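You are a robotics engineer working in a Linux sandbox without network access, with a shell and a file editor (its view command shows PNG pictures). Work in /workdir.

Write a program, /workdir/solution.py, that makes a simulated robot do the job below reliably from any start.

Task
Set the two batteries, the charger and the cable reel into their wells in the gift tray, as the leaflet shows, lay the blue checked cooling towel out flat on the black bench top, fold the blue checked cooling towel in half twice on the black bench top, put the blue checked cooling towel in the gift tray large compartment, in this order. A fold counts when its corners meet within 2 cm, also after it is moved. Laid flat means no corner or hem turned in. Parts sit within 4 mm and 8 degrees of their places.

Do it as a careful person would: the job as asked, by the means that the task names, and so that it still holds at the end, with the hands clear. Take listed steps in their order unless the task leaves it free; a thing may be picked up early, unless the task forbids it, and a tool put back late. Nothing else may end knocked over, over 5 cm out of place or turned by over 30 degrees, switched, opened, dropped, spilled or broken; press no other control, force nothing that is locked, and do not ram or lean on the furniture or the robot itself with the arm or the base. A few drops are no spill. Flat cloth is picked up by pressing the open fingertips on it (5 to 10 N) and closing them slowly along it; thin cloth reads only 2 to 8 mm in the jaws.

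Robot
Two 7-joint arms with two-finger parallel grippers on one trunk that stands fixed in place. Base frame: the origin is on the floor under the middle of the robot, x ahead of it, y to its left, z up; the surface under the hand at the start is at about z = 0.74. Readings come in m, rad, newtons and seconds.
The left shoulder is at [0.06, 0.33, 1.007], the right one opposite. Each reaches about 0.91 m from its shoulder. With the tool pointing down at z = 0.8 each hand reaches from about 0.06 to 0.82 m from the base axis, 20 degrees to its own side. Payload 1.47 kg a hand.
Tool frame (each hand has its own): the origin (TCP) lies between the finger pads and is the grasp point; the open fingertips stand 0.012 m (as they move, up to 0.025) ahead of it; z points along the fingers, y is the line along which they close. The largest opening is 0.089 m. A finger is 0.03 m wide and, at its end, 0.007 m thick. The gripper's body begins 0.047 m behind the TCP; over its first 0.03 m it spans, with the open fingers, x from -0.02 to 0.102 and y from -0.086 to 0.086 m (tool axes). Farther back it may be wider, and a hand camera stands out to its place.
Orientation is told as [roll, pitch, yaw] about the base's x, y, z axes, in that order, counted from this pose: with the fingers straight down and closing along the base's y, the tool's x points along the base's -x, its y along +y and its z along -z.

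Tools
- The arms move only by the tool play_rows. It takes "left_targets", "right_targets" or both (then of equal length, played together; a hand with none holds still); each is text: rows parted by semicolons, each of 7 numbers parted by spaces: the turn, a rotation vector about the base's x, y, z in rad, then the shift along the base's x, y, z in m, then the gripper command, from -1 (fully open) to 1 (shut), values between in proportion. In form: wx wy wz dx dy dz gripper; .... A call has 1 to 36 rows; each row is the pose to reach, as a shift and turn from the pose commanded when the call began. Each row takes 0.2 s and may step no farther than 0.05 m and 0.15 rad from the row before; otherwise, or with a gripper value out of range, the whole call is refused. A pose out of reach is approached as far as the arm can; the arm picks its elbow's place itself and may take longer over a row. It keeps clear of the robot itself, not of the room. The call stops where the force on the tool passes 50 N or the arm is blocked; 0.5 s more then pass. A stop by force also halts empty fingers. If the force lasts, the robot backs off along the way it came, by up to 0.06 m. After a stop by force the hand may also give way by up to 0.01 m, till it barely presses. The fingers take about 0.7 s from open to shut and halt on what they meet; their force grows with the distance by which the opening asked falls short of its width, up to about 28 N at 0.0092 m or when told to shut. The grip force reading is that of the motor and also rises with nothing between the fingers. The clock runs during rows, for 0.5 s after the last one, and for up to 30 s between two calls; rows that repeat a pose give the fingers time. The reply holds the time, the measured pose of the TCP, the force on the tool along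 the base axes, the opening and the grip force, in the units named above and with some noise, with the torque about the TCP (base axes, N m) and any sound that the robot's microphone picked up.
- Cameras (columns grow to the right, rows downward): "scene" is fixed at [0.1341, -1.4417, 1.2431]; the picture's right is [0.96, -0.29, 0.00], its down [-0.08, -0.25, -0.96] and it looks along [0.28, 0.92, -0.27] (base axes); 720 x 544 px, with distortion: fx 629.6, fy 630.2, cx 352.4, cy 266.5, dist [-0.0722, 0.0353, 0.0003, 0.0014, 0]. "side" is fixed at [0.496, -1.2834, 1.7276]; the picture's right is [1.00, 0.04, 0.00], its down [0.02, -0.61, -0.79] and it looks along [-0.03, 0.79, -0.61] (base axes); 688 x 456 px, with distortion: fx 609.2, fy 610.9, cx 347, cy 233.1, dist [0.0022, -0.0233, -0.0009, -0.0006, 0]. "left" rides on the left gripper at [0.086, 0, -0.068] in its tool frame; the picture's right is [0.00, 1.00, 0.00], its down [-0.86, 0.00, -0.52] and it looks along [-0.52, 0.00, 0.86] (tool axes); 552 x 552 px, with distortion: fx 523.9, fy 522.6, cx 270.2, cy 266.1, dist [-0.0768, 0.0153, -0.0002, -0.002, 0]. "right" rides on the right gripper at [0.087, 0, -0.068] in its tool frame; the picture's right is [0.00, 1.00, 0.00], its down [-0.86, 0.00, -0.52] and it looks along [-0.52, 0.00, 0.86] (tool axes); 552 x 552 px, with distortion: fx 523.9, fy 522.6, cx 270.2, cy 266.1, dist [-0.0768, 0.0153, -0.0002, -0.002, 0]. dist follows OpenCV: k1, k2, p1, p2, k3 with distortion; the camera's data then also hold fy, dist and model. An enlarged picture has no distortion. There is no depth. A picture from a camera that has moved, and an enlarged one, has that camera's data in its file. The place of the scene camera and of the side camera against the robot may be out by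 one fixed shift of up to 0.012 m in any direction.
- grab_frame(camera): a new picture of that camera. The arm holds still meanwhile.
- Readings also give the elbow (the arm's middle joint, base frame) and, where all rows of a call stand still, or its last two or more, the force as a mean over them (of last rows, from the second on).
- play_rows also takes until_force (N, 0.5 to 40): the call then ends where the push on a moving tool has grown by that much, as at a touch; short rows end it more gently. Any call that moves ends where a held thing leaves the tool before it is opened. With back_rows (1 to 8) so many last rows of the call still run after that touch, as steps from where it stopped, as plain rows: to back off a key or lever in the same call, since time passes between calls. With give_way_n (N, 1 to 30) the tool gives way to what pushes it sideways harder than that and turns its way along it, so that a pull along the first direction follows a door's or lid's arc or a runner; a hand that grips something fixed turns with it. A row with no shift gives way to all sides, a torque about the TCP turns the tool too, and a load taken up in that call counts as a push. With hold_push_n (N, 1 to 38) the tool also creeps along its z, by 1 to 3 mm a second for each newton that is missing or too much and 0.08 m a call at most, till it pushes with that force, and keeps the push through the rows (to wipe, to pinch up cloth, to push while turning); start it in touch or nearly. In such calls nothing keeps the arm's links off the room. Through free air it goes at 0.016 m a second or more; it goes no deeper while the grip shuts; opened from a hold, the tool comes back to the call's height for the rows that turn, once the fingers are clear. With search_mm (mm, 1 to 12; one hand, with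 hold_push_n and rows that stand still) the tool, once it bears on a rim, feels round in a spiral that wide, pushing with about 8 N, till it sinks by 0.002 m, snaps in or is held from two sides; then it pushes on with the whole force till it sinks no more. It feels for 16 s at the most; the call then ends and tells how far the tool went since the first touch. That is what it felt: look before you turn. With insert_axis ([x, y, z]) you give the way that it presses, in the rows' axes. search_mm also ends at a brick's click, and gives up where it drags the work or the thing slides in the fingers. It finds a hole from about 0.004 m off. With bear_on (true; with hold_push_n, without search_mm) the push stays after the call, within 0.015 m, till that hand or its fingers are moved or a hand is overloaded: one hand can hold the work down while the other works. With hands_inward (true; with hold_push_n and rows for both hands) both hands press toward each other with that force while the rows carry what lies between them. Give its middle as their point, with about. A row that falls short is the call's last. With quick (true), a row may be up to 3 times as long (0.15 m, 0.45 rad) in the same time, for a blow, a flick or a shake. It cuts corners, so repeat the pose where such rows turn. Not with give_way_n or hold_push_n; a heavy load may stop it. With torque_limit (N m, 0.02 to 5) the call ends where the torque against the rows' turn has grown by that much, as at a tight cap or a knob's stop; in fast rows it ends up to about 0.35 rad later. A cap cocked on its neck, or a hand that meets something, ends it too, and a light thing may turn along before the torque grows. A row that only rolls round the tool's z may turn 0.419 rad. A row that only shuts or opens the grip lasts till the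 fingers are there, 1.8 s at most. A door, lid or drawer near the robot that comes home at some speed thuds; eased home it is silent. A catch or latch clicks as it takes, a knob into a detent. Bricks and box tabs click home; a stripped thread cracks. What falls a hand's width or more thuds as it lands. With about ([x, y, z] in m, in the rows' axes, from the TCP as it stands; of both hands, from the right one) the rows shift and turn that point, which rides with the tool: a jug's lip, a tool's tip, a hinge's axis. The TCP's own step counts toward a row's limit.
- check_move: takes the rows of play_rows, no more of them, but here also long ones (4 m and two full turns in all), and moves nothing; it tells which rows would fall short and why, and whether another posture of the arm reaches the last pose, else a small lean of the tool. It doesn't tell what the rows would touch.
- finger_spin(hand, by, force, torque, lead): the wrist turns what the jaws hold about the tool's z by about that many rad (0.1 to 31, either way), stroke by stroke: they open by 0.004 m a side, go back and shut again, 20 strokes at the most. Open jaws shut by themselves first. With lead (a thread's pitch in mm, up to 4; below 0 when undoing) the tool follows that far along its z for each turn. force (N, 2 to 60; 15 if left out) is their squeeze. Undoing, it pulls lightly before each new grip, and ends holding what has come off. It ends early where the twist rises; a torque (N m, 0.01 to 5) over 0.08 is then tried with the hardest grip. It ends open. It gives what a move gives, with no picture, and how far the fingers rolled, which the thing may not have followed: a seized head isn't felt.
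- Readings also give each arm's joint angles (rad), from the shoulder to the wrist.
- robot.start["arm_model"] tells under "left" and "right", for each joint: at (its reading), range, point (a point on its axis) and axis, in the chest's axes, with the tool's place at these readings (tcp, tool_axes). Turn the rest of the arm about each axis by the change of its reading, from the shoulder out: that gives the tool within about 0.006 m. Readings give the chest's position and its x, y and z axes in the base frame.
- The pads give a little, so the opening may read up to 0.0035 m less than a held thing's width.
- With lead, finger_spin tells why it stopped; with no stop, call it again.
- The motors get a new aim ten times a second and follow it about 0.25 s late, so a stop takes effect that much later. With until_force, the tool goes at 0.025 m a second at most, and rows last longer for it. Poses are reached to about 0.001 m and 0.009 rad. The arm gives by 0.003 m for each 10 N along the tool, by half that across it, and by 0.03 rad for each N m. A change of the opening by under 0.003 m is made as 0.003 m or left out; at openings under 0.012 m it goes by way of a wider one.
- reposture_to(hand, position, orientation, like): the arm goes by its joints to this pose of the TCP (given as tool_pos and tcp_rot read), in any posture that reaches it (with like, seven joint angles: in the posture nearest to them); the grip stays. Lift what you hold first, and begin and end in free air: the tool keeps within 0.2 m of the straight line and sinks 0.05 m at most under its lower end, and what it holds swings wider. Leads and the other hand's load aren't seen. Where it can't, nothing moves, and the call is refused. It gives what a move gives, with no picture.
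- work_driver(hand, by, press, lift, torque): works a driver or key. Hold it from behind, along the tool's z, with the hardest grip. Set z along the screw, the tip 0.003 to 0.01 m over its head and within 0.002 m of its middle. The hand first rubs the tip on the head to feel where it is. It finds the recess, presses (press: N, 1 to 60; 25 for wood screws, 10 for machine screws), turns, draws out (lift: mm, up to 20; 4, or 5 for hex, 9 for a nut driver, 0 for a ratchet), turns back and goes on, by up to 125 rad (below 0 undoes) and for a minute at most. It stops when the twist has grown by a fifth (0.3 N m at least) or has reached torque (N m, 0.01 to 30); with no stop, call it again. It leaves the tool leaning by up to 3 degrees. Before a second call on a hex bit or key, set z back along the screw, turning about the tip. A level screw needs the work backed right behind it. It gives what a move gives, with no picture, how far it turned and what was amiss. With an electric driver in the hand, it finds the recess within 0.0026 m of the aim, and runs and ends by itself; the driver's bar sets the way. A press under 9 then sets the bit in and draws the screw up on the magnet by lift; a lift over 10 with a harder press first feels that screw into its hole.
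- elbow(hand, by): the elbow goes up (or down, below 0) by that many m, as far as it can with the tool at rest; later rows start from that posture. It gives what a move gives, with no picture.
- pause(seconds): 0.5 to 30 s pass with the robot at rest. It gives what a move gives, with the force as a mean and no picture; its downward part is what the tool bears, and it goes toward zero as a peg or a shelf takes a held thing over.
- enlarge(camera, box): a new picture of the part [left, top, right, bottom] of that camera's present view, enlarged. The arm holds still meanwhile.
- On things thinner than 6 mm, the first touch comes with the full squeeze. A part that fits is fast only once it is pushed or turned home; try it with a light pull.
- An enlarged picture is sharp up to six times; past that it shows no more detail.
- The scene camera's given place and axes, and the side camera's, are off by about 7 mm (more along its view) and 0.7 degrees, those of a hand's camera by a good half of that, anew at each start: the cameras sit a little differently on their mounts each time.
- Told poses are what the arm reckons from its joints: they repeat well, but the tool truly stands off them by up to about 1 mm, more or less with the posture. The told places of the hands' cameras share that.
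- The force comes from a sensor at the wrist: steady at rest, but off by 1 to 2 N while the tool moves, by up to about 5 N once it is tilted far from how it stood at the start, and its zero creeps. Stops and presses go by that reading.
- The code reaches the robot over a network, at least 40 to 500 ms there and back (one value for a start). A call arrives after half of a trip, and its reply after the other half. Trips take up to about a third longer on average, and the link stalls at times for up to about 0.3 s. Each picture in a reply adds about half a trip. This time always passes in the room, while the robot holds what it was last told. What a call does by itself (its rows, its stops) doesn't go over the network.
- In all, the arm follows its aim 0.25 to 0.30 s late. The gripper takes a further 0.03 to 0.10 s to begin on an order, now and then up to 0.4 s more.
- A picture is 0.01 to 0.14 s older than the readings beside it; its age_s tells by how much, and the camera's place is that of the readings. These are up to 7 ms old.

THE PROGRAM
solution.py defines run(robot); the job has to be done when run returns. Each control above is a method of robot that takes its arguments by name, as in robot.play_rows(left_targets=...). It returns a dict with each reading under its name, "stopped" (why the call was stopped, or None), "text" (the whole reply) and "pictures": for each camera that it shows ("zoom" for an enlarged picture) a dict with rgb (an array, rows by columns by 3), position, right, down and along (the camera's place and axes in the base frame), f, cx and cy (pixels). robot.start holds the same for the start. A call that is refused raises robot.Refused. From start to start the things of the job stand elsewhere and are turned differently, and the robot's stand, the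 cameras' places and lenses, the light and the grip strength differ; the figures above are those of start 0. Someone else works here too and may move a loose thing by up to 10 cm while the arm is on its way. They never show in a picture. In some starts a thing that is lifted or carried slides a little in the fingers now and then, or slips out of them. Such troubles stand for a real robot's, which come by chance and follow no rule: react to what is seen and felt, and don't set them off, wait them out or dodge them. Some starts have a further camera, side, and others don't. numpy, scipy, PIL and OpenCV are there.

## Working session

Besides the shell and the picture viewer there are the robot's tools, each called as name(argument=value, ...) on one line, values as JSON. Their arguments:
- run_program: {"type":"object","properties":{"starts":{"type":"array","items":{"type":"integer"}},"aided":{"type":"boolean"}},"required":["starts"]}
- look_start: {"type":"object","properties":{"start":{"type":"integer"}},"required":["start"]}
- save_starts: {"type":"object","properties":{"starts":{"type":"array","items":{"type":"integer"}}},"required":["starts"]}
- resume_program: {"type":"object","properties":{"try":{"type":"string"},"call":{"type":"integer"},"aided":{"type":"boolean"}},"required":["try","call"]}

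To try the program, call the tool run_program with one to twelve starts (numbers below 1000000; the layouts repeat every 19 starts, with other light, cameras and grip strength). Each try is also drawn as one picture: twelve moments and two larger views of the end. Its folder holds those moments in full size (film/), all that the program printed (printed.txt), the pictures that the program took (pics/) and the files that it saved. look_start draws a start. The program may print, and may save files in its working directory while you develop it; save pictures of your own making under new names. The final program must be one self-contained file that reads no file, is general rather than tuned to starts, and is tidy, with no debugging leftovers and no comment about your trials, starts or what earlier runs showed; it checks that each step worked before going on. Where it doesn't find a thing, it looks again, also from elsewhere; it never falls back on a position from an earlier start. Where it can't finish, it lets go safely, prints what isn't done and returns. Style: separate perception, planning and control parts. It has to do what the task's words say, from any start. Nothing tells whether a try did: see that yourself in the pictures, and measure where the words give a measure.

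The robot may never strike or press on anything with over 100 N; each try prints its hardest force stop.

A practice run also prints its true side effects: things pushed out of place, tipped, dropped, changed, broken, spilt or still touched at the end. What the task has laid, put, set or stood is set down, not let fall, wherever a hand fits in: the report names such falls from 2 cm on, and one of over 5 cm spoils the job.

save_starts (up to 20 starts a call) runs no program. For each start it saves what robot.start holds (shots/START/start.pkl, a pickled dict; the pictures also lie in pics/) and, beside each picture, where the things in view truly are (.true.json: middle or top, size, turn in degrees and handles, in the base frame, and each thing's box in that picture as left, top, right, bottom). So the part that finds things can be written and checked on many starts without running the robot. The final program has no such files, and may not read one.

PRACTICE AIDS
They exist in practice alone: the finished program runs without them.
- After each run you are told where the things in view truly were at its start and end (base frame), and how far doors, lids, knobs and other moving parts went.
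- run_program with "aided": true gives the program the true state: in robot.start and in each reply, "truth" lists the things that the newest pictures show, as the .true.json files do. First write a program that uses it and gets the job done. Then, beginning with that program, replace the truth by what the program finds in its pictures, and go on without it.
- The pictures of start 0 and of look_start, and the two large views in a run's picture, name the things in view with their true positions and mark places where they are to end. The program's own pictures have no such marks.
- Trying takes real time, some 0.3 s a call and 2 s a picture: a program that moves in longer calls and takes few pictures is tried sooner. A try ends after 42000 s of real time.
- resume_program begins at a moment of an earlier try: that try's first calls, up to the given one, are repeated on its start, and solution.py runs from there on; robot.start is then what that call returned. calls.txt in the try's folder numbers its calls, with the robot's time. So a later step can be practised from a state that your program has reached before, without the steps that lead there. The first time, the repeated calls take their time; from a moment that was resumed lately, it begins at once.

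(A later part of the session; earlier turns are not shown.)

```bash
cd /workdir/dev; sed -n 1,520p e_cloth.py
```

```text
# ---------------------------------------------------------------- the job: handling cloth

PATIENCE = 3400  # seconds, after which the towel is not laid out any more
LAST_ROUND = PATIENCE - 800


class Slipped(Exception):
    """The towel is not where the hands expect it."""


class ClothHandler:
    """Sees, pinches, carries and releases the towel."""

    def __init__(self, bench):
        self.bench, self.arms, self.eyes = bench, bench.arms, bench.eyes
        self.area = WorkArea(bench.find_edge(), bench.tray)
        self.last_seen = self.area.centre + [0.1, 0.15]
        self.facing = {}

    def sheet(self, view, z=CLOTH_Z):
        return Sheet(view, functools.partial(self.area.shows_bench, view), z)

    def view_from_above(self, hand, xy, distance):
        target = at_height(xy, BENCH_Z)
        yaws = SIDE[hand] * math.pi * np.array([0.5, 1.5, 1.0])
        poses = [viewpoint(hand, target, distance, yaw, self.bench.tray, tilt=0.45) for yaw in yaws]
        pose = next(filter(None, poses), None)
        if pose:
            self.arms.approach({hand: pose})
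        return self.eyes.look(hand)

    def survey(self, distance=0.52, z=CLOTH_Z):
        """The whole towel as seen from above; it is searched for where it is not in its last place."""
        shifts = itertools.product((0.0, 0.25), (0.0, 0.3, -0.3))
        for xy in [self.last_seen] + [self.area.centre + shift for shift in shifts]:
            for _ in range(3):
                sheet = self.sheet(self.view_from_above(self.free_hand_for(xy), xy, distance), z)
                if sheet.area < 0.003:
                    break
                aim, xy = xy, (sheet.outline.min(axis=0) + sheet.outline.max(axis=0)) / 2
                if np.linalg.norm(xy - aim) < 0.05:
                    break
            if sheet.area > 0.003:
                self.last_seen = xy
                return sheet
        raise Unfinished("the towel was not found")

    def free_hand_for(self, xy):
        """The hand that is nearer to a place, after the other has made room."""
        hand, other = HANDS if xy[1] > -0.09 else HANDS[::-1]
        self.bench.park(other)
        return hand

    def hover_over(self, grip, spots, yaws):
        """Brings open hands over spots on the towel's edge and returns these as seen from there."""
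        self.arms.approach({hand: grip.start(hand, spot, yaws[hand]).shifted(0.075 * UP).but(opening=FULL_OPENING)
                            for hand, spot in spots.items()})
        seen = {}
        for hand, spot in spots.items():
            sheet = self.sheet(self.eyes.look(hand))
            if not len(sheet.outline) or np.linalg.norm(sheet.outline - spot.p, axis=1).min() > 0.022 + spot.blunt:
                raise Slipped
            seen[hand] = sheet.corner_near(spot)
            note("hover", hand, _D.n - 1, spot.p, (seen[hand].p - spot.p) * 1000, seen[hand].blunt * 1000, seen[hand].score)
        return seen

    def press_on(self, hand, grip, spot, yaw):
        """Sets the open fingertips down and tips the hand until both fingers bear. Returns the grip as it then is."""
        arms, start = self.arms, grip.start(hand, spot, yaw)
        arms.move({hand: start.shifted(0.02 * UP)}, step=0.02, settle=2)
        unloaded = arms.load(hand)
        arms.move({hand: start}, step=0.01)
        for _ in range(7):
            height = tips_of(arms.pose[hand])[2]
            arms.move({hand: grip.pose(hand, spot, yaw, grip.opening, height)}, settle=3, hold_push_n=grip.push)
            lever = bearing_point(arms.load(hand) - unloaded, arms.pose[hand]) @ spot.inward
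            note("  touch", grip.thick * 1000, tips_of(arms.pose[hand])[2] * 1000, (arms.load(hand) - unloaded)[2], lever * 1000)
            if -0.05 < lever < 0.012 or grip.thick > 0.006:
                break
            grip = grip.levelled(lever)
        return grip

    def take(self, grips, spots, yaws):
        """Pinches the towel at spots on its edge, deeper where a tip is missing. Returns the poses at the pinch."""
        poses = {}
        for hand, spot in self.hover_over(grips[0], spots, yaws).items():
            spot = replace(spot, p=spot.p + max(spot.blunt - 0.008, 0.0) * spot.inward)
            _, poses[hand] = self.pinch_by_any(hand, grips, spot, yaws[hand])
        return poses

    def pinch(self, hand, grip, spot, yaw):
        """Pinches the towel and lifts it a little. Returns the hand's pose at the pinch."""
        arms = self.arms
        grip = self.press_on(hand, grip, spot, yaw)
        arms.move({hand: grip.closing(hand, spot, yaw, tips_of(arms.pose[hand])[2])}, hold_push_n=grip.push)
        arms.move({hand: arms.pose[hand].shifted(0.002 * UP)})
        arms.move({hand: arms.pose[hand].but(opening=0.0)})
        note("pinched", arms.opening(hand) * 1000)
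        pinched = arms.pose[hand]
        if arms.opening(hand) < grip.least:
            arms.move({hand: grip.start(hand, spot, yaw)}, jaw=0.012)
            raise Slipped
        self.carry({hand: tip_pose(hand, tips_of(pinched)[:2] + grip.slack * spot.inward, 0.02, pinched.yaw)})
        note("lifted", arms.opening(hand) * 1000)
        if arms.opening(hand) <= grip.partial:
            arms.move({hand: [pinched, grip.start(hand, spot, yaw)]}, jaw=0.012)
            raise Slipped
        self.facing[hand] = yaw - angle_of(spot.inward)
        return pinched

    def pinch_by_any(self, hand, grips, spot, yaw):
        """Tries some grips in turn. Returns the one that holds and the pose at the pinch."""
        for grip in grips:
            with contextlib.suppress(Slipped):
                return grip, self.pinch(hand, grip, spot, yaw)
        raise Slipped

    def yaw_for(self, hand, inner):
        """The yaw that has a hand's inner finger on the given side."""
        return wrap(inner + self.facing[hand], middle_yaw(hand, self.area.centre))

    def holds(self, hand):
        return self.arms.pose[hand].opening == 0 and self.arms.opening(hand) > 0.0004

    def carry(self, paths, step=0.03, **options):
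        """Moves hands that hold the towel, and sees that they still do."""
        stopped = self.arms.move(paths, step=step, **options)
        if stopped or not all(map(self.holds, paths)):
            note("slipped", *[self.arms.opening(hand) * 1000 for hand in paths])
            raise Slipped

    def release(self, *hands, opening=0.05):
        arms = self.arms
        arms.move({hand: arms.pose[hand].but(opening=opening) for hand in hands}, jaw=0.012)
        arms.move({hand: arms.pose[hand].at_z(max(arms.pose[hand].p[2], 0.85)) for hand in hands})

    def put_down(self):
        """Lays whatever the hands still hold down in the work area and lets it go."""
        arms, area = self.arms, self.area
        holding = list(filter(self.holds, HANDS))
        for hand in set(HANDS) - set(holding[:1]):
            self.release(hand)
            self.bench.park(hand)
        for hand in holding[:1]:
            now = arms.pose[hand]
            line = laying_line(area.centre - [0.06, 0.0], area.centre + [0.14, 0.0], 0.2)
            stations = [(now.p[:2], HANGING), (line[0][0], HANGING), *line]
            arms.move({hand: [tip_pose(hand, xy, max(height, 0.03), now.yaw) for xy, height in stations]}, step=0.03)
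            self.release(hand)
            self.last_seen = area.centre

    def let_go(self):
        """Lowers what the hands still hold to just above the bench or the tray, and releases it there."""
        for hand in (hand for hand in HANDS if self.arms.pose[hand].opening == 0):
            pose = self.arms.pose[hand]
            if self.holds(hand):
                self.arms.move({hand: pose.at_z(min(pose.p[2], 0.81 if self.area.tray.covers(pose.p, 0.05) else 0.785))})
            self.release(hand)

    def shake_out(self):
        """Hangs the towel from a pleat in its top layer, which undoes its folds, and lays it in the work area."""
        for _ in range(4):
            view = self.view_from_above(self.free_hand_for(self.last_seen), self.last_seen, 0.45)
            cloth = blue_cloth(view, self.area.tray)
            hand, spot = pleat_spot(cloth, self.area.tray) if len(cloth) > 500 else (None, None)
            if hand is None:
                return
            yaw = jaw_yaw(hand, spot)
            self.bench.park(HANDS[hand == "left"])
            self.arms.approach({hand: PLEAT_GRIP.start(hand, spot, yaw).shifted(0.08 * UP)})
            try:
                self.pinch(hand, PLEAT_GRIP, spot, yaw)
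                return self.put_down()
            except Slipped:
                self.let_go()

    def brush(self, hand, start, end):
        """Passes the fingers just over the folded towel to turn a hem back out. They stand apart, as shut ones snag it."""
        arms, yaw = self.arms, jaw_yaw(hand, Corner(end, unit(start - end)))
        first, last = (tip_pose(hand, xy, 0.007, yaw, opening=0.016) for xy in (start, end))
        arms.approach({hand: first.shifted(0.035 * UP)})
        arms.move({hand: first}, step=0.012)
        arms.move({hand: last}, step=0.005, until_force=5)
        arms.move({hand: arms.pose[hand].at_z(0.84)})

    def feel_thickness(self, hand, corner, depths):
        """How high the cloth lies under a light press, at some depths inside a corner."""
        arms, yaw, heights = self.arms, jaw_yaw(hand, corner), []
        spots = [tip_pose(hand, corner.p + depth * corner.inward, 0.007, yaw) for depth in depths]
        self.bench.park(HANDS[hand == "left"])
        arms.approach({hand: spots[0].shifted(0.03 * UP)})
        for spot in spots:
            arms.move({hand: [arms.pose[hand].at_z(spot.p[2] + 0.02), spot.shifted(0.02 * UP), spot]}, step=0.012, settle=2)
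            arms.move({hand: spot}, settle=8, hold_push_n=4)
            heights.append(tips_of(arms.pose[hand])[2])
        arms.move({hand: arms.pose[hand].at_z(0.84)})
        note("feel", np.array(heights) * 1000)
        return np.array(heights)

    def slide(self, hand, path):
        """Presses lightly at the first of some poses and slides through the others."""
        arms = self.arms
        arms.approach({hand: path[0].shifted(0.04 * UP)})
        arms.move({hand: path[0]}, step=0.01, settle=2)
        arms.move({hand: path[0]}, settle=6, hold_push_n=2.5)
        arms.move({hand: [pose.at_z(arms.pose[hand].p[2]) for pose in path]}, settle=1, hold_push_n=2.5)
        arms.move({hand: arms.pose[hand].at_z(0.84)})

    def smooth(self, corners, layers):
        """Slides the top layer at some corners, given by hand with their shifts, and turns their tips back out."""
        def paths(heights):
            return {hand: smoothing_path(hand, *corners[hand], heights[hand]) for hand in corners}

        arms, push = self.arms, SMOOTHING_GRIP.push
        for hand in set(HANDS) - set(corners):
            self.bench.park(hand)
        starts = {hand: path[0] for hand, path in paths(dict.fromkeys(corners, 0.004 + 0.0015 * layers)).items()}
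        if not arms.approach({hand: pose.shifted(0.03 * UP) for hand, pose in starts.items()}):
            return
        arms.move(starts, step=0.01, settle=2)
        arms.move(starts, settle=4, hold_push_n=push)
        note("  press", *[(tips_of(arms.pose[h])[2] * 1000, arms.force(h)) for h in corners])
        arms.move(paths({hand: tips_of(arms.pose[hand])[2] for hand in corners}), settle=1, hold_push_n=push)
        note("  slid", *[(tips_of(arms.pose[h])[2] * 1000, arms.force(h)) for h in corners])
        arms.move({hand: arms.pose[hand].at_z(0.84) for hand in corners})


# ---------------------------------------------------------------- the job: laying the towel out flat

class Spreader:
    """Gets two corners of a long edge into the hands and lays the towel out from them."""

    def __init__(self, cloth):
        self.cloth, self.arms, self.area = cloth, cloth.arms, cloth.area
        self.shunned = []

    def lay_flat(self, anew=False):
        """Returns the towel as seen once it lies flat in the work area. With `anew` it is laid out at least once."""
        before, idle = None, 0
        while self.arms.clock < PATIENCE:
            sheet, flat = (self.cloth.survey(), False) if anew and not before else self.smooth_out()
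            if flat:
                return sheet
            idle = idle + 1 if before and sheet.lies_as(before) else 0
            corners, before = idle < 2 and near_corners(sheet, self.area), sheet
            try:
                if corners:
                    self.turn_over(corners)
                elif idle == 3:
                    self.cloth.shake_out()
                else:
                    self.untangle(sheet)
            except Slipped:
                self.cloth.put_down()
        raise Unfinished("the towel does not lie flat")

    def smooth_out(self):
        """Turns the corners of a towel that lies open back out. Returns it as then seen, and whether it lies flat."""
        for lap in range(3):
            sheet = self.cloth.survey()
            shape = sheet.shape
            if not shape or not shape.is_like(FLAT, 0.03) or np.linalg.norm(shape.middle - self.area.centre) > 0.05:
                break
            near, far = shape.corners[::3], shape.corners[1:3]
            if any(corner.blunt > (0.0095 if lap else 0.0135) for corner in near):  # it is tucked under
                break
            doubtful = [corner for corner in (far if lap else shape.corners) if corner.blunt > (0.008, 0.0105, 0.0135)[lap]]
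            if not doubtful or lap == 2:
                return sheet, not doubtful and shape.is_like(FLAT)
            for corner in doubtful:
                self.cloth.smooth({"left" if corner.p[1] > shape.middle[1] else "right": (corner, np.zeros(2))}, layers=1)
        return sheet, False

    def draw_taut(self, xy, inner):
        """Lifts the towel clear in both hands and draws them apart. Returns their distance and their yaws."""
        arms, cloth, height = self.arms, self.cloth, TOWEL_SHORT + 0.05
        apart = (arms.pose["left"].p - arms.pose["right"].p)[:2]
        span = min(np.linalg.norm(apart) - 0.02, 0.42)
        yaws = {hand: cloth.yaw_for(hand, inner[hand]) for hand in HANDS}
        closer = at_height(unit(apart) * 0.012, 0.0)
        cloth.carry({hand: within_reach(hand, arms.pose[hand].at_z(0.92).shifted(-SIDE[hand] * closer)) for hand in HANDS})
        cloth.carry(side_by_side(xy, height, span - 0.025, yaws), settle=2)
        slack = arms.force("right")[1] - arms.force("left")[1]
        while span < HANGING:
            cloth.carry(side_by_side(xy, height, span, yaws), settle=2)
            note("  span", span, arms.force("right")[1] - arms.force("left")[1] - slack)
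            if arms.force("right")[1] - arms.force("left")[1] - slack > 1.0:
                break
            span += 0.008
        return span - 0.008, yaws

    def lay_out(self):
        """Lays the towel down from the corners in both hands. False, with both held, if they are no neighbours."""
        area, cloth = self.area, self.cloth
        span, yaws = self.draw_taut((area.near + 0.07, area.middle), {"left": math.pi / 4, "right": -math.pi / 4})
        if span > 0.39:
            return False
        line = laying_line(np.array([area.near - 0.045, area.middle]), np.array([area.far - 0.02, area.middle]), 0.275)
        cloth.carry(as_paths([side_by_side(xy, height, span, yaws) for xy, height in line]))
        cloth.release(*HANDS)
        cloth.last_seen = area.centre
        return True

    def turn_over(self, corners):
        """Takes the near corners and lays the towel out anew, face down, with these at the far side."""
        self.cloth.take(CORNER_GRIPS, corners, {hand: leading_yaw(hand, corner) for hand, corner in corners.items()})
        if not self.lay_out():
            raise Slipped

    def lay_triangle(self):
        """Lays the towel down folded along the diagonal that the hands hold, which shows its other two corners.

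        False if what they hold is too short to be the diagonal."""
        area, y = self.area, max(self.area.right + 0.29, 0.05)
        span, yaws = self.draw_taut((area.near + 0.07, y), {"left": -math.pi / 2, "right": math.pi / 2})
        line = laying_line(np.array([area.near, y]), np.array([area.near + 0.27, y]), 0.23)
        self.cloth.carry(as_paths([side_by_side(xy, max(height, 0.012), span, yaws) for xy, height in line]))
        self.cloth.last_seen = np.array([area.near + 0.17, y])
        return span > 0.34

    def untangle(self, sheet):
        """Hangs the towel from one corner, which shows another. With no corner to be seen, any tip will do."""
        cloth, area = self.cloth, self.area
        shunned, self.shunned = self.shunned, []
        corners = [c for c in sheet.corners if c.score > 1.0 and can_pinch("left", c, area.tray)]
        corner = min(corners, key=lambda c: any(np.linalg.norm(c.p - p) < 0.07 for p in shunned), default=None)
        middle = sheet.outline.mean(axis=0)
        tips = sorted(sheet.outline[::10], key=lambda p: -np.linalg.norm(p - middle))
        first = corner or next((tip for tip in map(sheet.tip_at, tips) if can_pinch("left", tip, area.tray)), None)
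        if first is None or not sheet.sure.all() and area.tray.covers(sheet.outline, 0.02).any():
            return cloth.shake_out()
        cloth.bench.park("right")
        note("first", bool(corner))
        cloth.take(CORNER_GRIPS, {"left": first}, {"left": leading_yaw("left", first)})
        self.trail()
        if corner:
            self.take_second_corner()
        else:
            cloth.release("left")

    def trail(self):
        """Hangs the towel from the left hand and lays it down lengthwise, its far end toward the right hand."""
        now, area, yaw = self.arms.pose["left"], self.area, self.cloth.yaw_for("left", -math.pi / 2)
        start = np.array([area.near + 0.17, max(area.right + 0.08, -0.12)])
        line = laying_line(start, start + [0.0, HANGING], HANGING - 0.04)
        lift = [tip_pose("left", now.p[:2], 0.2, now.yaw), tip_pose("left", (start[0], now.p[1]), 0.45, yaw)]
        self.cloth.carry({"left": lift + [tip_pose("left", xy, max(height, 0.02), yaw) for xy, height in line]})
        self.cloth.last_seen = start + [0.0, HANGING / 2]

    def take_second_corner(self):
        """The right hand takes the corner that shares a long edge with the held one, if need be via the diagonal."""
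        cloth, arms, diagonal = self.cloth, self.arms, []
        for lap in range(2):
            held = arms.pose["left"].p[:2]
            sheet = cloth.sheet(cloth.view_from_above("right", (self.area.near + 0.14, held[1] - 0.31), 0.46))
            if not len(sheet.outline):
                raise Slipped
            note("second", _D.n - 1, [(c.score, np.linalg.norm(c.p - held)) for c in sheet.corners if c.score > 0.3], *(towel_truth() or []))
            neighbour = next((c for c in sheet.corners if c.score > 0.6 and 0.325 < np.linalg.norm(c.p - held) < 0.39
                              and c.inward @ heading(angle_of(held - c.p) - math.pi / 4) > 0.9
                              and can_pinch("right", c, self.area.tray)), None)
            if neighbour and lies_on_top(sheet, neighbour):
                cloth.take(CORNER_GRIPS, {"right": neighbour}, {"right": leading_yaw("right", neighbour)})
                if self.lay_out():
                    return
            elif lap:  # a neighbour lifted from beneath would hook the upper half over the held edge
                self.shunned = diagonal + ([neighbour.p] if neighbour else [])
                break
            else:
                tip = sheet.tip_farthest_from(held)
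                cloth.take(CORNER_GRIPS, {"right": tip}, {"right": jaw_yaw("right", tip)})
            long_enough = self.lay_triangle()
            diagonal = [tips_of(arms.pose[hand])[:2] for hand in HANDS]
            cloth.release("right")
            if not long_enough:
                break
        cloth.release("left")


# ---------------------------------------------------------------- the job: folding and packing the towel

class Folder:
    """Folds the flat towel twice and puts it in the tray."""

    def __init__(self, cloth, flat):
        self.cloth, self.arms, self.area = cloth, cloth.arms, cloth.area
        self.sheet, self.phases = flat, flat.corner_phases()

    def lies_like(self, size, slack):
        return bool(self.sheet.shape) and self.sheet.shape.is_like(size, slack)

    def fold_twice(self):
        """Whether the towel has come to lie folded twice with its corners together."""
        for fold, unfolded in ((self.fold_lengthwise, FLAT), (self.fold_across, HALF)):
            for _ in range(2):
                note("==", fold.__name__, "call", _D.calls)
                if fold():
                    break
                if not self.lies_like(unfolded, 0.016):
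                    return False
            else:
                return False
        return True

    def fold_lengthwise(self):
        """Takes the far corners onto the near ones."""
        cloth, sheet = self.cloth, self.sheet
        near_right, far_right, far_left, near_left = map(sheet.corner_by_check, sheet.shape.corners, self.phases)
        spots, targets = {"left": far_left, "right": far_right}, {"left": near_left, "right": near_right}
        turns = {hand: -SIDE[hand] * math.pi / 2 for hand in HANDS}
        yaws = {hand: jaw_yaw(hand, spots[hand], turns[hand]) for hand in HANDS}
        try:
            seen = cloth.hover_over(CORNER_GRIP, spots, yaws)
            arcs = {}
            for hand, target in targets.items():
                spot = replace(spots[hand], p=seen[hand].p)
                grip, start = cloth.pinch_by_any(hand, far_corner_grips(hand, seen[hand]), spot, yaws[hand])
                goal = mirrored(spot.p + (grip.depth - 0.005) * spot.inward, spots[hand], target)
                arcs[hand] = fold_arc(hand, start, goal, turns[hand], -0.45 * target.inward, 0.1, 0.012)
            cloth.carry(arcs, step=0.02)
            cloth.release(*HANDS, opening=0.04)
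            cloth.last_seen = (sheet.shape.middle + sheet.shape.middle_of("near").p) / 2
        except Slipped:
            cloth.let_go()
        return self.align(HALF, [near_left, near_right])

    def fold_across(self):
        """Takes the left end, both layers of it, onto the right end."""
        cloth, shape = self.cloth, self.sheet.shape
        corner = self.sheet.outermost(shape.corners[0])
        spot, target = (replace(end, p=end.p - 0.012 * corner.edges[0]) for end in map(shape.middle_of, ("left", "right")))
        turn = wrap(angle_of(-target.inward) - angle_of(spot.inward))
        yaw = jaw_yaw("left", spot)
        try:
            cloth.hover_over(TWO_LAYER_GRIP, {"left": spot}, {"left": yaw})
            _, start = cloth.pinch_by_any("left", FOLDING_GRIPS, spot, yaw)
            cloth.carry({"left": fold_arc("left", start, target.p + (TWO_LAYER_GRIP.depth + 0.004) * target.inward, turn,
                                          -0.3 * target.inward, 0.09, 0.02)}, step=0.025)
            cloth.release("left", opening=0.04)
            cloth.last_seen = (shape.middle + target.p) / 2
        except Slipped:
            cloth.let_go()
        self.sheet = cloth.survey(0.4)
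        if not self.lies_like(QUARTER, 0.035):
            return False
        self.brush_flap(corner)
        return self.align(QUARTER, [corner]) and self.is_even(self.sheet.outermost(self.sheet.shape.corners[0]))

    def brush_flap(self, corner):
        """The pinch leaves the flap's hem turned back: one hand holds the towel while the other brushes it out."""
        arms, (hold, strokes) = self.arms, brushing_plan(corner)
        arms.approach({"left": hold.shifted(0.05 * UP)})
        arms.move({"left": hold}, step=0.012)
        arms.move({"left": hold}, settle=3, hold_push_n=6, bear_on=True)
        for start, end in strokes:
            self.cloth.brush("right", start, end)
        arms.move({"left": arms.pose["left"].at_z(0.85)})

    def is_even(self, corner):
        """Whether the open corner feels as it should: a hidden layer that ends short makes it thin, a tucked one thick."""
        behind, tip, inside = self.cloth.feel_thickness("left", corner, (0.037, 0.02, 0.075))
        return tip > (behind + inside) / 2 + 0.00015 and max(tip, behind) < inside + 0.003

    def align(self, size, lower):
        """Slides the corners that were turned over onto the lower ones, as these were noted. True if they meet.

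        After the first fold the top layer is kept a little short, so that the lower one can be seen."""
        layers, distance, play, short = (2, 0.52, 0.008, (0.003, 0.0)) if size is HALF else (4, 0.36, 0.0, (0.0, 0.0))
        for lap in range(5):
            self.sheet = self.cloth.survey(distance, BENCH_Z + 0.0015 * layers)
            if not self.lies_like(size, 0.035):
                return False
            stacks = self.open_corners(size)
            lower = [lower_corner(*stack, noted, play) for stack, noted in zip(stacks, lower)]
            moves = [(top, goal.p + short - top.p) for (top, _), goal in zip(stacks, lower)]
            note("align", *[(mm(s), t.score, "show", mm(o.edges @ (o.p - t.p))) for (t, s), (_, o) in zip(moves, stacks)])
            moves = {hand: move if move[0].score > 1.0 else (outer, np.zeros(2))
                     for hand, move, (_, outer) in zip(HANDS, moves, stacks)
                     if np.linalg.norm(move[1]) > 0.004 + 0.001 * lap or move[0].score <= 1.0 or size is HALF and not lap}
            if not moves:
                return self.lies_like(size, 0.014) and all(top.gap_to(outer) < 0.014 for top, outer in stacks)
            self.cloth.smooth(moves, layers)
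        return False

    def open_corners(self, size):
        """The top and the outermost corner wherever the folded towel's own corners lie on each other, left first."""
        sheet = self.sheet
        near_right, _, _, near_left = sheet.shape.corners
        if size is QUARTER:
            return [sheet.stack_at(near_right, self.phases[3][::-1], 1, 3)]
        right, _, left, _ = sheet.shape.sides - 0.145  # the wider an end, the farther its layers are apart
        return [sheet.stack_at(near_left, self.phases[2][::-1], 1, 2, left),
                sheet.stack_at(near_right, self.phases[1][::-1], 0, 2, right)]

    def put_in_tray(self):
        """Tows the towel by its closed corner, where all layers hang together. True if it then lies folded in the tray."""
        cloth, bench, shape, hand = self.cloth, self.cloth.bench, self.sheet.shape, "right"
        bench.park("left")
        bench.locate_tray()
        tray = self.area.tray = bench.tray
        corner, bearing = shape.corners[2], angle_of(shape.points[2] - shape.points[0])
        for _ in range(5):
            note("== tow", corner.p, bearing)
            yaws = {hand: jaw_yaw(hand, corner, 1.5 * (tray.yaw + PACKED_BEARING - bearing))}
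            try:
                if tray.covers(corner.p, 0.05):
                    self.arms.approach({hand: FOUR_LAYER_GRIP.start(hand, corner, yaws[hand]).shifted(0.075 * UP)})
                    _, start = cloth.pinch_by_any(hand, TOWING_GRIPS, corner, yaws[hand])
                else:
                    start = cloth.take(TOWING_GRIPS, {hand: corner}, yaws)[hand]
                path = towing_path(hand, start, bearing, tray)
                for leg in filter(None, (path[:3], path[3:7], path[7:12], path[12:])):  # no halt over the tray's rim
                    cloth.carry({hand: leg}, step=0.025)
                cloth.release(hand, opening=0.04)
            except Slipped:
                cloth.let_go()
            grip = tips_of(self.arms.pose[hand])[:2]
            bearing += self.arms.pose[hand].yaw - yaws[hand]
```

```bash
cd /workdir/dev; sed -n 520,700p e_cloth.py; cat c_cloth.py
```

```text
            bearing += self.arms.pose[hand].yaw - yaws[hand]
            cloth.last_seen = grip - 0.1 * heading(bearing)
            seen = blue_cloth(cloth.view_from_above(hand, cloth.last_seen, 0.38), tray)
            note("packed", _D.n - 1, len(seen) and (bounding_box(seen), room_in_compartment(seen, tray)), tips())
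            if not is_folded_twice(seen):
                break
            if room_in_compartment(seen, tray) > -0.025:
                return self.settle_in_tray(hand, seen)
            corner, bearing = leading_corner(seen, grip)
            if not can_pinch(hand, corner, tray, FOUR_LAYER_GRIP):
                break
        return False

    def settle_in_tray(self, hand, seen):
        """Slides the towel clear of the walls. True if it then lies there with its corners together."""
        cloth, tray = self.cloth, self.area.tray
        cloth.last_seen = tray.points([0.0, COMPARTMENT_Y, 0.0])[:2]
        for _ in range(3):
            if room_in_compartment(seen, tray) > 0.006:
                break
            cloth.slide(hand, centring_path(hand, seen, tray))
            seen = blue_cloth(cloth.view_from_above(hand, cloth.last_seen, 0.38), tray)
            note("centred", _D.n - 1, len(seen) and (bounding_box(seen), room_in_compartment(seen, tray)), tips())
            if not is_folded_twice(seen):
                return False
        corner, _ = leading_corner(seen, tray.points([-0.2, 0.2, 0.0])[:2])
        sheet = cloth.sheet(cloth.view_from_above(hand, corner.p + 0.08 * corner.inward, 0.36), TRAY_FLOOR + 0.006)
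        top, outer = sheet.stack_at(corner, self.phases[3][::-1], 1, 4)
        note("in tray", _D.n - 1, mm(outer.edges @ (top.p - outer.p)), top.score, tips())
        return room_in_compartment(seen, tray) > 0.0 and top.score > 0.8 and top.gap_to(outer) < 0.015


# ---------------------------------------------------------------- the whole job

def pack_towel(bench):
    """A towel that does not come out neat is opened and folded anew, as long as there is time."""
    cloth, towed = ClothHandler(bench), False
    for lap in itertools.count():
        note("== lap", lap)
        if towed or lap and cloth.survey().area < 0.6 * TOWEL_LONG * TOWEL_SHORT:
            cloth.shake_out()
        folder = Folder(cloth, Spreader(cloth).lay_flat(anew=lap > 0))
        neat = folder.fold_twice()
        towed = neat or bench.arms.clock > LAST_ROUND and folder.lies_like(QUARTER, 0.02)
        if towed and folder.put_in_tray() and neat:
            return
        if bench.arms.clock > LAST_ROUND:
            raise Unfinished("the towel's corners do not meet in the tray")
        print("The towel is not neat %s: folding it anew." % ("in the tray" if towed else "on the bench"))


def set_parts(bench):
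    bench.get_to_know()
    PartSetter(bench).set_all()


def run(robot):
    bench = Bench(robot)
    steps = [("the parts into their wells", set_parts), ("the towel flat, folded twice and into the tray", pack_towel)]
    try:
        while steps:
            steps[0][1](bench)
            del steps[0]
    except (Unfinished, robot.Refused) as trouble:
        print("Not done: %s (%s)" % ("; ".join(name for name, _ in steps), trouble))
    bench.withdraw()


# ---------------------------------------------------------------- planning: the towel

HANGING = math.hypot(TOWEL_LONG, TOWEL_SHORT)
PACKED_BEARING = -math.atan2(*QUARTER)  # of the folded towel's diagonal toward its closed corner, in the tray


@dataclass
class WorkArea:
    """The free part of the bench, left of the tray, where the towel is laid out with its long edges across."""
    edge: float
    tray: Tray

    @property
    def right(self):
        return self.tray.centre[1] + TRAY_HALF[1]

    @property
    def near(self):
        return max(self.edge + 0.03, 0.275)

    @property
    def far(self):
        return self.near + TOWEL_SHORT

    @property
    def middle(self):
        """As far from the tray and the leaflet as the right arm's reach to the towel's corners and middle allows."""
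        x, y = SHOULDER["right"]
        in_reach = min(y + aside + math.sqrt(max(0.68 ** 2 - (ahead - x) ** 2, 0.0))
                       for ahead, aside in ((self.far, TOWEL_LONG / 2), (self.near + TOWEL_SHORT / 2, 0.0)))
        return max(np.clip(in_reach, self.right + 0.24, self.right + 0.35), 0.03)

    @property
    def centre(self):
        return np.array([self.far - TOWEL_SHORT / 2, self.middle])

    def shows_bench(self, view, points):
        """Which points on the bench are hidden by neither the tray nor the leaflet."""
        free = points[..., 0] > self.edge + 0.002
        for height in (0.0, 0.03, 0.1, 0.2):
            above = points + (view.centre - points) * height / (view.centre[2] - BENCH_Z)
            free &= ~self.tray.covers(above, 0.004) if height < 0.05 else True
            free &= ~self.tray.in_leaflet_zone(above)
        return free


def tip_pose(hand, xy, height, yaw, lean=(0.0, 0.0), opening=0.0):
    """The pose that has the fingertips at this height over a spot on the bench."""
    tips, lead = at_height(xy, BENCH_Z + height), fingertip_lead(opening)
    pose = within_reach(hand, Pose(tips + lead * UP, yaw, lean, opening))
    return pose.but(p=tips - lead * pose.axes[:, 2])


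def tips_of(pose):
    """Where the fingertips are, with their height counted from the bench."""
    return pose.p + fingertip_lead(pose.opening) * pose.axes[:, 2] - BENCH_Z * UP


def jaw_yaw(hand, spot, turn=0.0):
    """The yaw that sets the jaws across the cloth's edge and leaves the wrist most play for a turn."""
    return wrap(angle_of(spot.inward) + math.pi / 2, middle_yaw(hand, spot.p) - turn / 2, math.pi)


def leading_yaw(hand, spot):
    """The yaw that has the inner finger on the side from which the wrist can make every turn of a lay."""
    middle = middle_yaw(hand, spot.p)
    return np.clip(wrap(angle_of(spot.inward) - math.pi / 2, middle), middle - 2.8, middle + 2.8)


@dataclass
class Grip:
    """A way to pinch cloth: the inner finger holds it down while the outer one sweeps its edge up into a loop.

    `depth` is how far inside the edge the inner finger stands, `thick` how thick the cloth lies there,
    `slide` how far that finger first pushes the top layers on, `least` the thinnest catch that will hold,
    `slack` how far the hand goes inward as it lifts, and `partial` the thickest catch that still lacks a layer."""
    opening: float
    depth: float
    push: float
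    thick: float
    slide: float = 0.0
    least: float = 0.0015
    slack: float = 0.003
    partial: float = 0.0

    def deeper(self):
        return replace(self, depth=self.depth + 0.006, least=0.001, partial=0.0)

    def steeper(self, by):
        return replace(self, thick=self.thick + by)

    def pose(self, hand, spot, yaw, opening, height):
        lean = -self.thick / (max(opening, 0.018) + 0.007)
        return tip_pose(hand, spot.p + spot.inward * (self.depth - opening / 2), height, yaw, lean * spot.inward, opening)

    def start(self, hand, spot, yaw):
        return self.pose(hand, spot, yaw, self.opening, 0.005 + self.thick)

    def levelled(self, lever):
        """The grip tipped toward the finger that bears less, given how far inward of their middle the load acts."""
        return self.steeper((0.0006 + 0.1 * self.thick) * np.clip((lever - 0.007) / 0.02, -1, 1))

    def closing(self, hand, spot, yaw, height):
        return [self.pose(hand, replace(spot, p=spot.p + self.slide * min(1.0, 2 * share) * spot.inward), yaw, opening,
                          height + 0.0005 * (opening - self.opening) / self.opening)
                for share, opening in np.linspace([0.0, self.opening], [1.0, 0.01 + self.thick], 7)[1:]]


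CORNER_GRIP = Grip(0.05, 0.032, 7, 0.0008)
TIP_GRIP = Grip(0.04, 0.021, 5, 0.0008, least=0.001)  # takes a tip that stands up by its faces
TWO_LAYER_GRIP = Grip(0.06, 0.044, 9, 0.002, slide=0.005, slack=0.012, partial=0.0032)  # a taut lift drags the top layer
FOUR_LAYER_GRIP = Grip(0.056, 0.034, 9, 0.004, slide=0.012, partial=0.0027)  # without the slide, the lower layers lag
PLEAT_GRIP = Grip(0.045, 0.0225, 7, 0.0, least=0.001)  # both fingers on the cloth: it takes the top layer only
SMOOTHING_GRIP = Grip(0.014, 0.066, 3, -0.003)  # the inner finger bears, the outer one passes just over the cloth

CORNER_GRIPS = [CORNER_GRIP, CORNER_GRIP.deeper()]
FOLDING_GRIPS = [TWO_LAYER_GRIP.steeper(0.0003 * count) for count in range(4)]
TOWING_GRIPS = [FOUR_LAYER_GRIP, FOUR_LAYER_GRIP.steeper(0.0008), FOUR_LAYER_GRIP.deeper()]


def far_corner_grips(hand, corner):
    """The grips to try for the first fold.

    A left tip that stands up is taken by its faces: a crease would make it tuck under in the second fold."""
    return [TIP_GRIP, *CORNER_GRIPS] if hand == "left" and corner.blunt > 0.003 else CORNER_GRIPS


def mirrored(p, corner, target):
    """Where a point of the cloth comes to lie when the corner next to it is folded onto another."""
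    return target.p + (corner.edges @ (p - corner.p))[::-1] @ target.edges


def smoothing_path(hand, corner, shift, height):
    """The poses that slide the top layer by a shift, hold it there and pass the outer finger over its corner."""
    grip, yaw = replace(SMOOTHING_GRIP, depth=max(SMOOTHING_GRIP.depth, 2 * corner.blunt + 0.028)), jaw_yaw(hand, corner)
    stations = [(share, grip.opening) for share in np.linspace(0, 1, 6)]
    stations += [(1.0, opening) for opening in np.linspace(grip.opening, 0.086, 11)[1:]]
    return [grip.pose(hand, replace(corner, p=corner.p + share * shift), yaw, opening, height)
            for share, opening in stations]


def brushing_plan(corner):
    """For the towel folded twice, with this open corner: where the left hand holds it, and the right hand's strokes."""
    def at(depth, across):
        return corner.p + [depth, across] @ corner.edges

    across = corner.edges[1]
    hold = tip_pose("left", at(0.074, 0.16), 0.012, wrap(angle_of(-across), 1.5 * math.pi), 0.45 * across, 0.08)
    strokes = [(at(0.074, 0.085), at(0.074, -0.015)), (at(0.122, 0.09), at(0.122, -0.015)),
               (at(0.05, 0.085), at(0.0, -0.012))]
    return hold, strokes


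def lower_corner(top, outer, noted, play):
    """Where the top layer's corner belongs: on the lower one, which may have slid by `play` since it was noted."""
    showing, lower = outer.edges @ (outer.p - top.p), outer.edges @ (noted.p - top.p)
    depths = np.where(showing < -0.003, np.maximum(showing, lower - play), np.maximum(lower, 0.0))
    return replace(noted, p=top.p + depths @ outer.edges)


def bearing_point(load, pose):
    """Where, counted from between the fingertips, a load on them (force, torque about the TCP) acts."""
    moment = load[3:] - np.cross(fingertip_lead(pose.opening) * pose.axes[:, 2], load[:3])
    return left_of(moment[:2]) / max(load[2], 2.0)


def can_pinch(hand, spot, tray, grip=CORNER_GRIP):
    """Whether the hand reaches the spot upright, and its fingers find level ground there."""
    pose = grip.start(hand, spot, jaw_yaw(hand, spot))
    fingers = pose.p[:2] + np.array([[x, y] for x in np.linspace(-0.018, 0.018, 19) for y in np.linspace(-0.045, 0.045, 46)]
                                    ) @ np.array([left_of(spot.inward), spot.inward])
    return np.linalg.norm(pose.lean) < grip.thick / grip.opening + 0.025 and tray.ground_under(fingers).max() <= TRAY_FLOOR


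def pleat_spot(cloth, tray):
    """A hand and a place well inside the towel's outline where it can pinch."""
    outline = np.float32(cv2.convexHull(np.float32(cloth)))
    for p in sorted(cloth[::23], key=lambda p: -cv2.pointPolygonTest(outline, tuple(p), True)):
        for hand in sorted(HANDS, key=lambda hand: np.linalg.norm(p - SHOULDER[hand])):
            spot = Corner(p, heading(tray.yaw))
            if can_pinch(hand, spot, tray, PLEAT_GRIP):
                return hand, spot
    return None, None


def side_by_side(xy, height, span, yaws):
    return {hand: tip_pose(hand, (xy[0], xy[1] + SIDE[hand] * span / 2), height, yaws[hand]) for hand in HANDS}


def as_paths(stations):
    return {hand: [poses[hand] for poses in stations] for hand in stations[0]}


def laying_line(start, end, length):
    """Places and heights along which a hanging cloth is laid down, dragging its lower end a little."""
    way = unit(end - start)
    return [(start, length + 0.03), (end - way * length, length - 0.01), (end - way * 0.03, 0.04), (end, 0.006)]


def fold_arc(hand, start, goal, turn, lean, rise, end_height):
    """The poses that take a held edge over to its goal, too low to lift the crease."""
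    stations = ((0.06, 0.3 * rise, 0.0), (0.25, 0.8 * rise, 0.3), (0.5, rise, 0.6), (0.75, 0.8 * rise, 0.9),
                (0.92, 0.35 * rise, 1.0), (1.0, end_height, 1.0))
    origin = tips_of(start)[:2]
    return [tip_pose(hand, origin + (goal - origin) * share, height, start.yaw + turn * min(1.0, share / 0.9), lean * tip)
            for share, height, tip in stations]


def trailer_track(hand, first, bearing, last, final):
    """The places and bearings of a grip that tows a trailer between two states, steering as gently as its reach allows."""
    shares, drawbar = np.linspace(0, 1, 80), 0.14

    def track(values):
        steering = np.interp(shares, [0.0, 0.06, 0.25, 0.42, 0.6, 0.8, 1.0], [0.0, *values[1:]])
        step = values[0] / len(shares)
        bearings = bearing + np.cumsum(step * np.sin(steering) / drawbar)
        return first + step * np.cumsum(heading(bearings + steering).T, axis=0), bearings, steering

    def costs(values):
        places, bearings, steering = track(values)
        too_far = np.maximum(np.linalg.norm(places - SHOULDER[hand], axis=1) - 0.71, 0.0)
        return np.concatenate([2000 * (places[-1] - last), [200 * (bearings[-1] - final), 10 * values[0]], 100 * too_far,
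                               steering ** 3 * np.where(steering > 0, 4.0, 1.0)])

    turn = np.clip(-1.5 * (bearing + 1.6), -1.0, 0.3)
    guess = [np.linalg.norm(last - first) + 0.1 * abs(bearing - final), turn, turn, turn, 0.0, 0.5, 0.5]
    values = least_squares(costs, guess, bounds=([0.0] + [-1.5] * 6, [1.5] * 7)).x
    return *track(values)[:2], values[0]


def towing_path(hand, start, bearing, tray):
    """The poses that tow the folded towel by its closed corner into the large compartment.

    Its edges stay taut only while it is steered gently and kept low; else its layers shift or its sides curl under."""
    last, final = tray.points([0.078, -0.013, 0.0])[:2], tray.yaw + PACKED_BEARING - 0.04
    places, bearings, length = trailer_track(hand, tips_of(start)[:2], bearing, last, final)
    poses, count = [], len(places)
    for k in np.linspace(0, count - 1, 2 + round(length / 0.018)).round().astype(int)[1:]:
        run, left = length * (k + 1) / count, length * (count - 1 - k) / count
        off_tray = np.max(np.abs(tray.local(places[k])) - TRAY_HALF)
        height = min(np.interp(off_tray, [0.04, 0.11], [0.065, 0.02]), 0.03 + 0.35 * left, 0.025 + 0.7 * run)
        lean = min(4.0 * height, run / 0.3) * heading(bearings[k])
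        poses.append(tip_pose(hand, places[k], height, start.yaw + bearings[k] - bearing, lean))
    return poses


def centring_path(hand, cloth, tray):
    """The poses in which both fingers, pressing on the folded towel, slide it to the middle of the large compartment."""
    middle, lie, _, _ = bounding_box(cloth)
    goal, turn = tray.points([0.0, COMPARTMENT_Y, 0.0])[:2], wrap(tray.yaw - lie, 0.0, math.pi)
    yaw = jaw_yaw(hand, Corner(middle, heading(lie)))
    return [tip_pose(hand, middle + share * (goal - middle), 0.014, yaw + share * turn, opening=0.07)
            for share in np.linspace(0, 1, 9)]


def near_corners(sheet, area):
    """The two corners at the ends of the near long edge, by hand, if they are to be seen."""
    corners = [corner for corner in sheet.corners if corner.score > 0.6]
    if sheet.shape and sheet.area > 0.8 * TOWEL_LONG * TOWEL_SHORT:
        corners += [corner for corner in sheet.shape.corners if corner.blunt < 0.03]
    for left, right in itertools.permutations(corners, 2):
        across = angle_of(left.p - right.p)
        if (abs(left.gap_to(right) - TOWEL_LONG + 0.02) < 0.04 and math.sin(across) > 0.3
                and left.inward @ heading(across - 2.36) > 0.9 and right.inward @ heading(across - 0.79) > 0.9
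                and can_pinch("left", left, area.tray) and can_pinch("right", right, area.tray)):
            return {"left": left, "right": right}
    return None


def lies_on_top(sheet, corner):
    """Whether, of a towel folded along a diagonal, the half with its near right corner is the upper one."""
    along = heading(angle_of(corner.inward) + math.pi / 4)
    other = heading(angle_of(along) - 0.29)
    overlap = corner.p + 0.15 * along - 0.08 * left_of(along)
    strengths = [np.abs(sheet.check_waves(overlap - 0.045 * (way - left_of(way)), way, -left_of(way), 0.09)).sum()
                 for way in (along, other)]
    note("on top", strengths)
    return strengths[0] > strengths[1]
```

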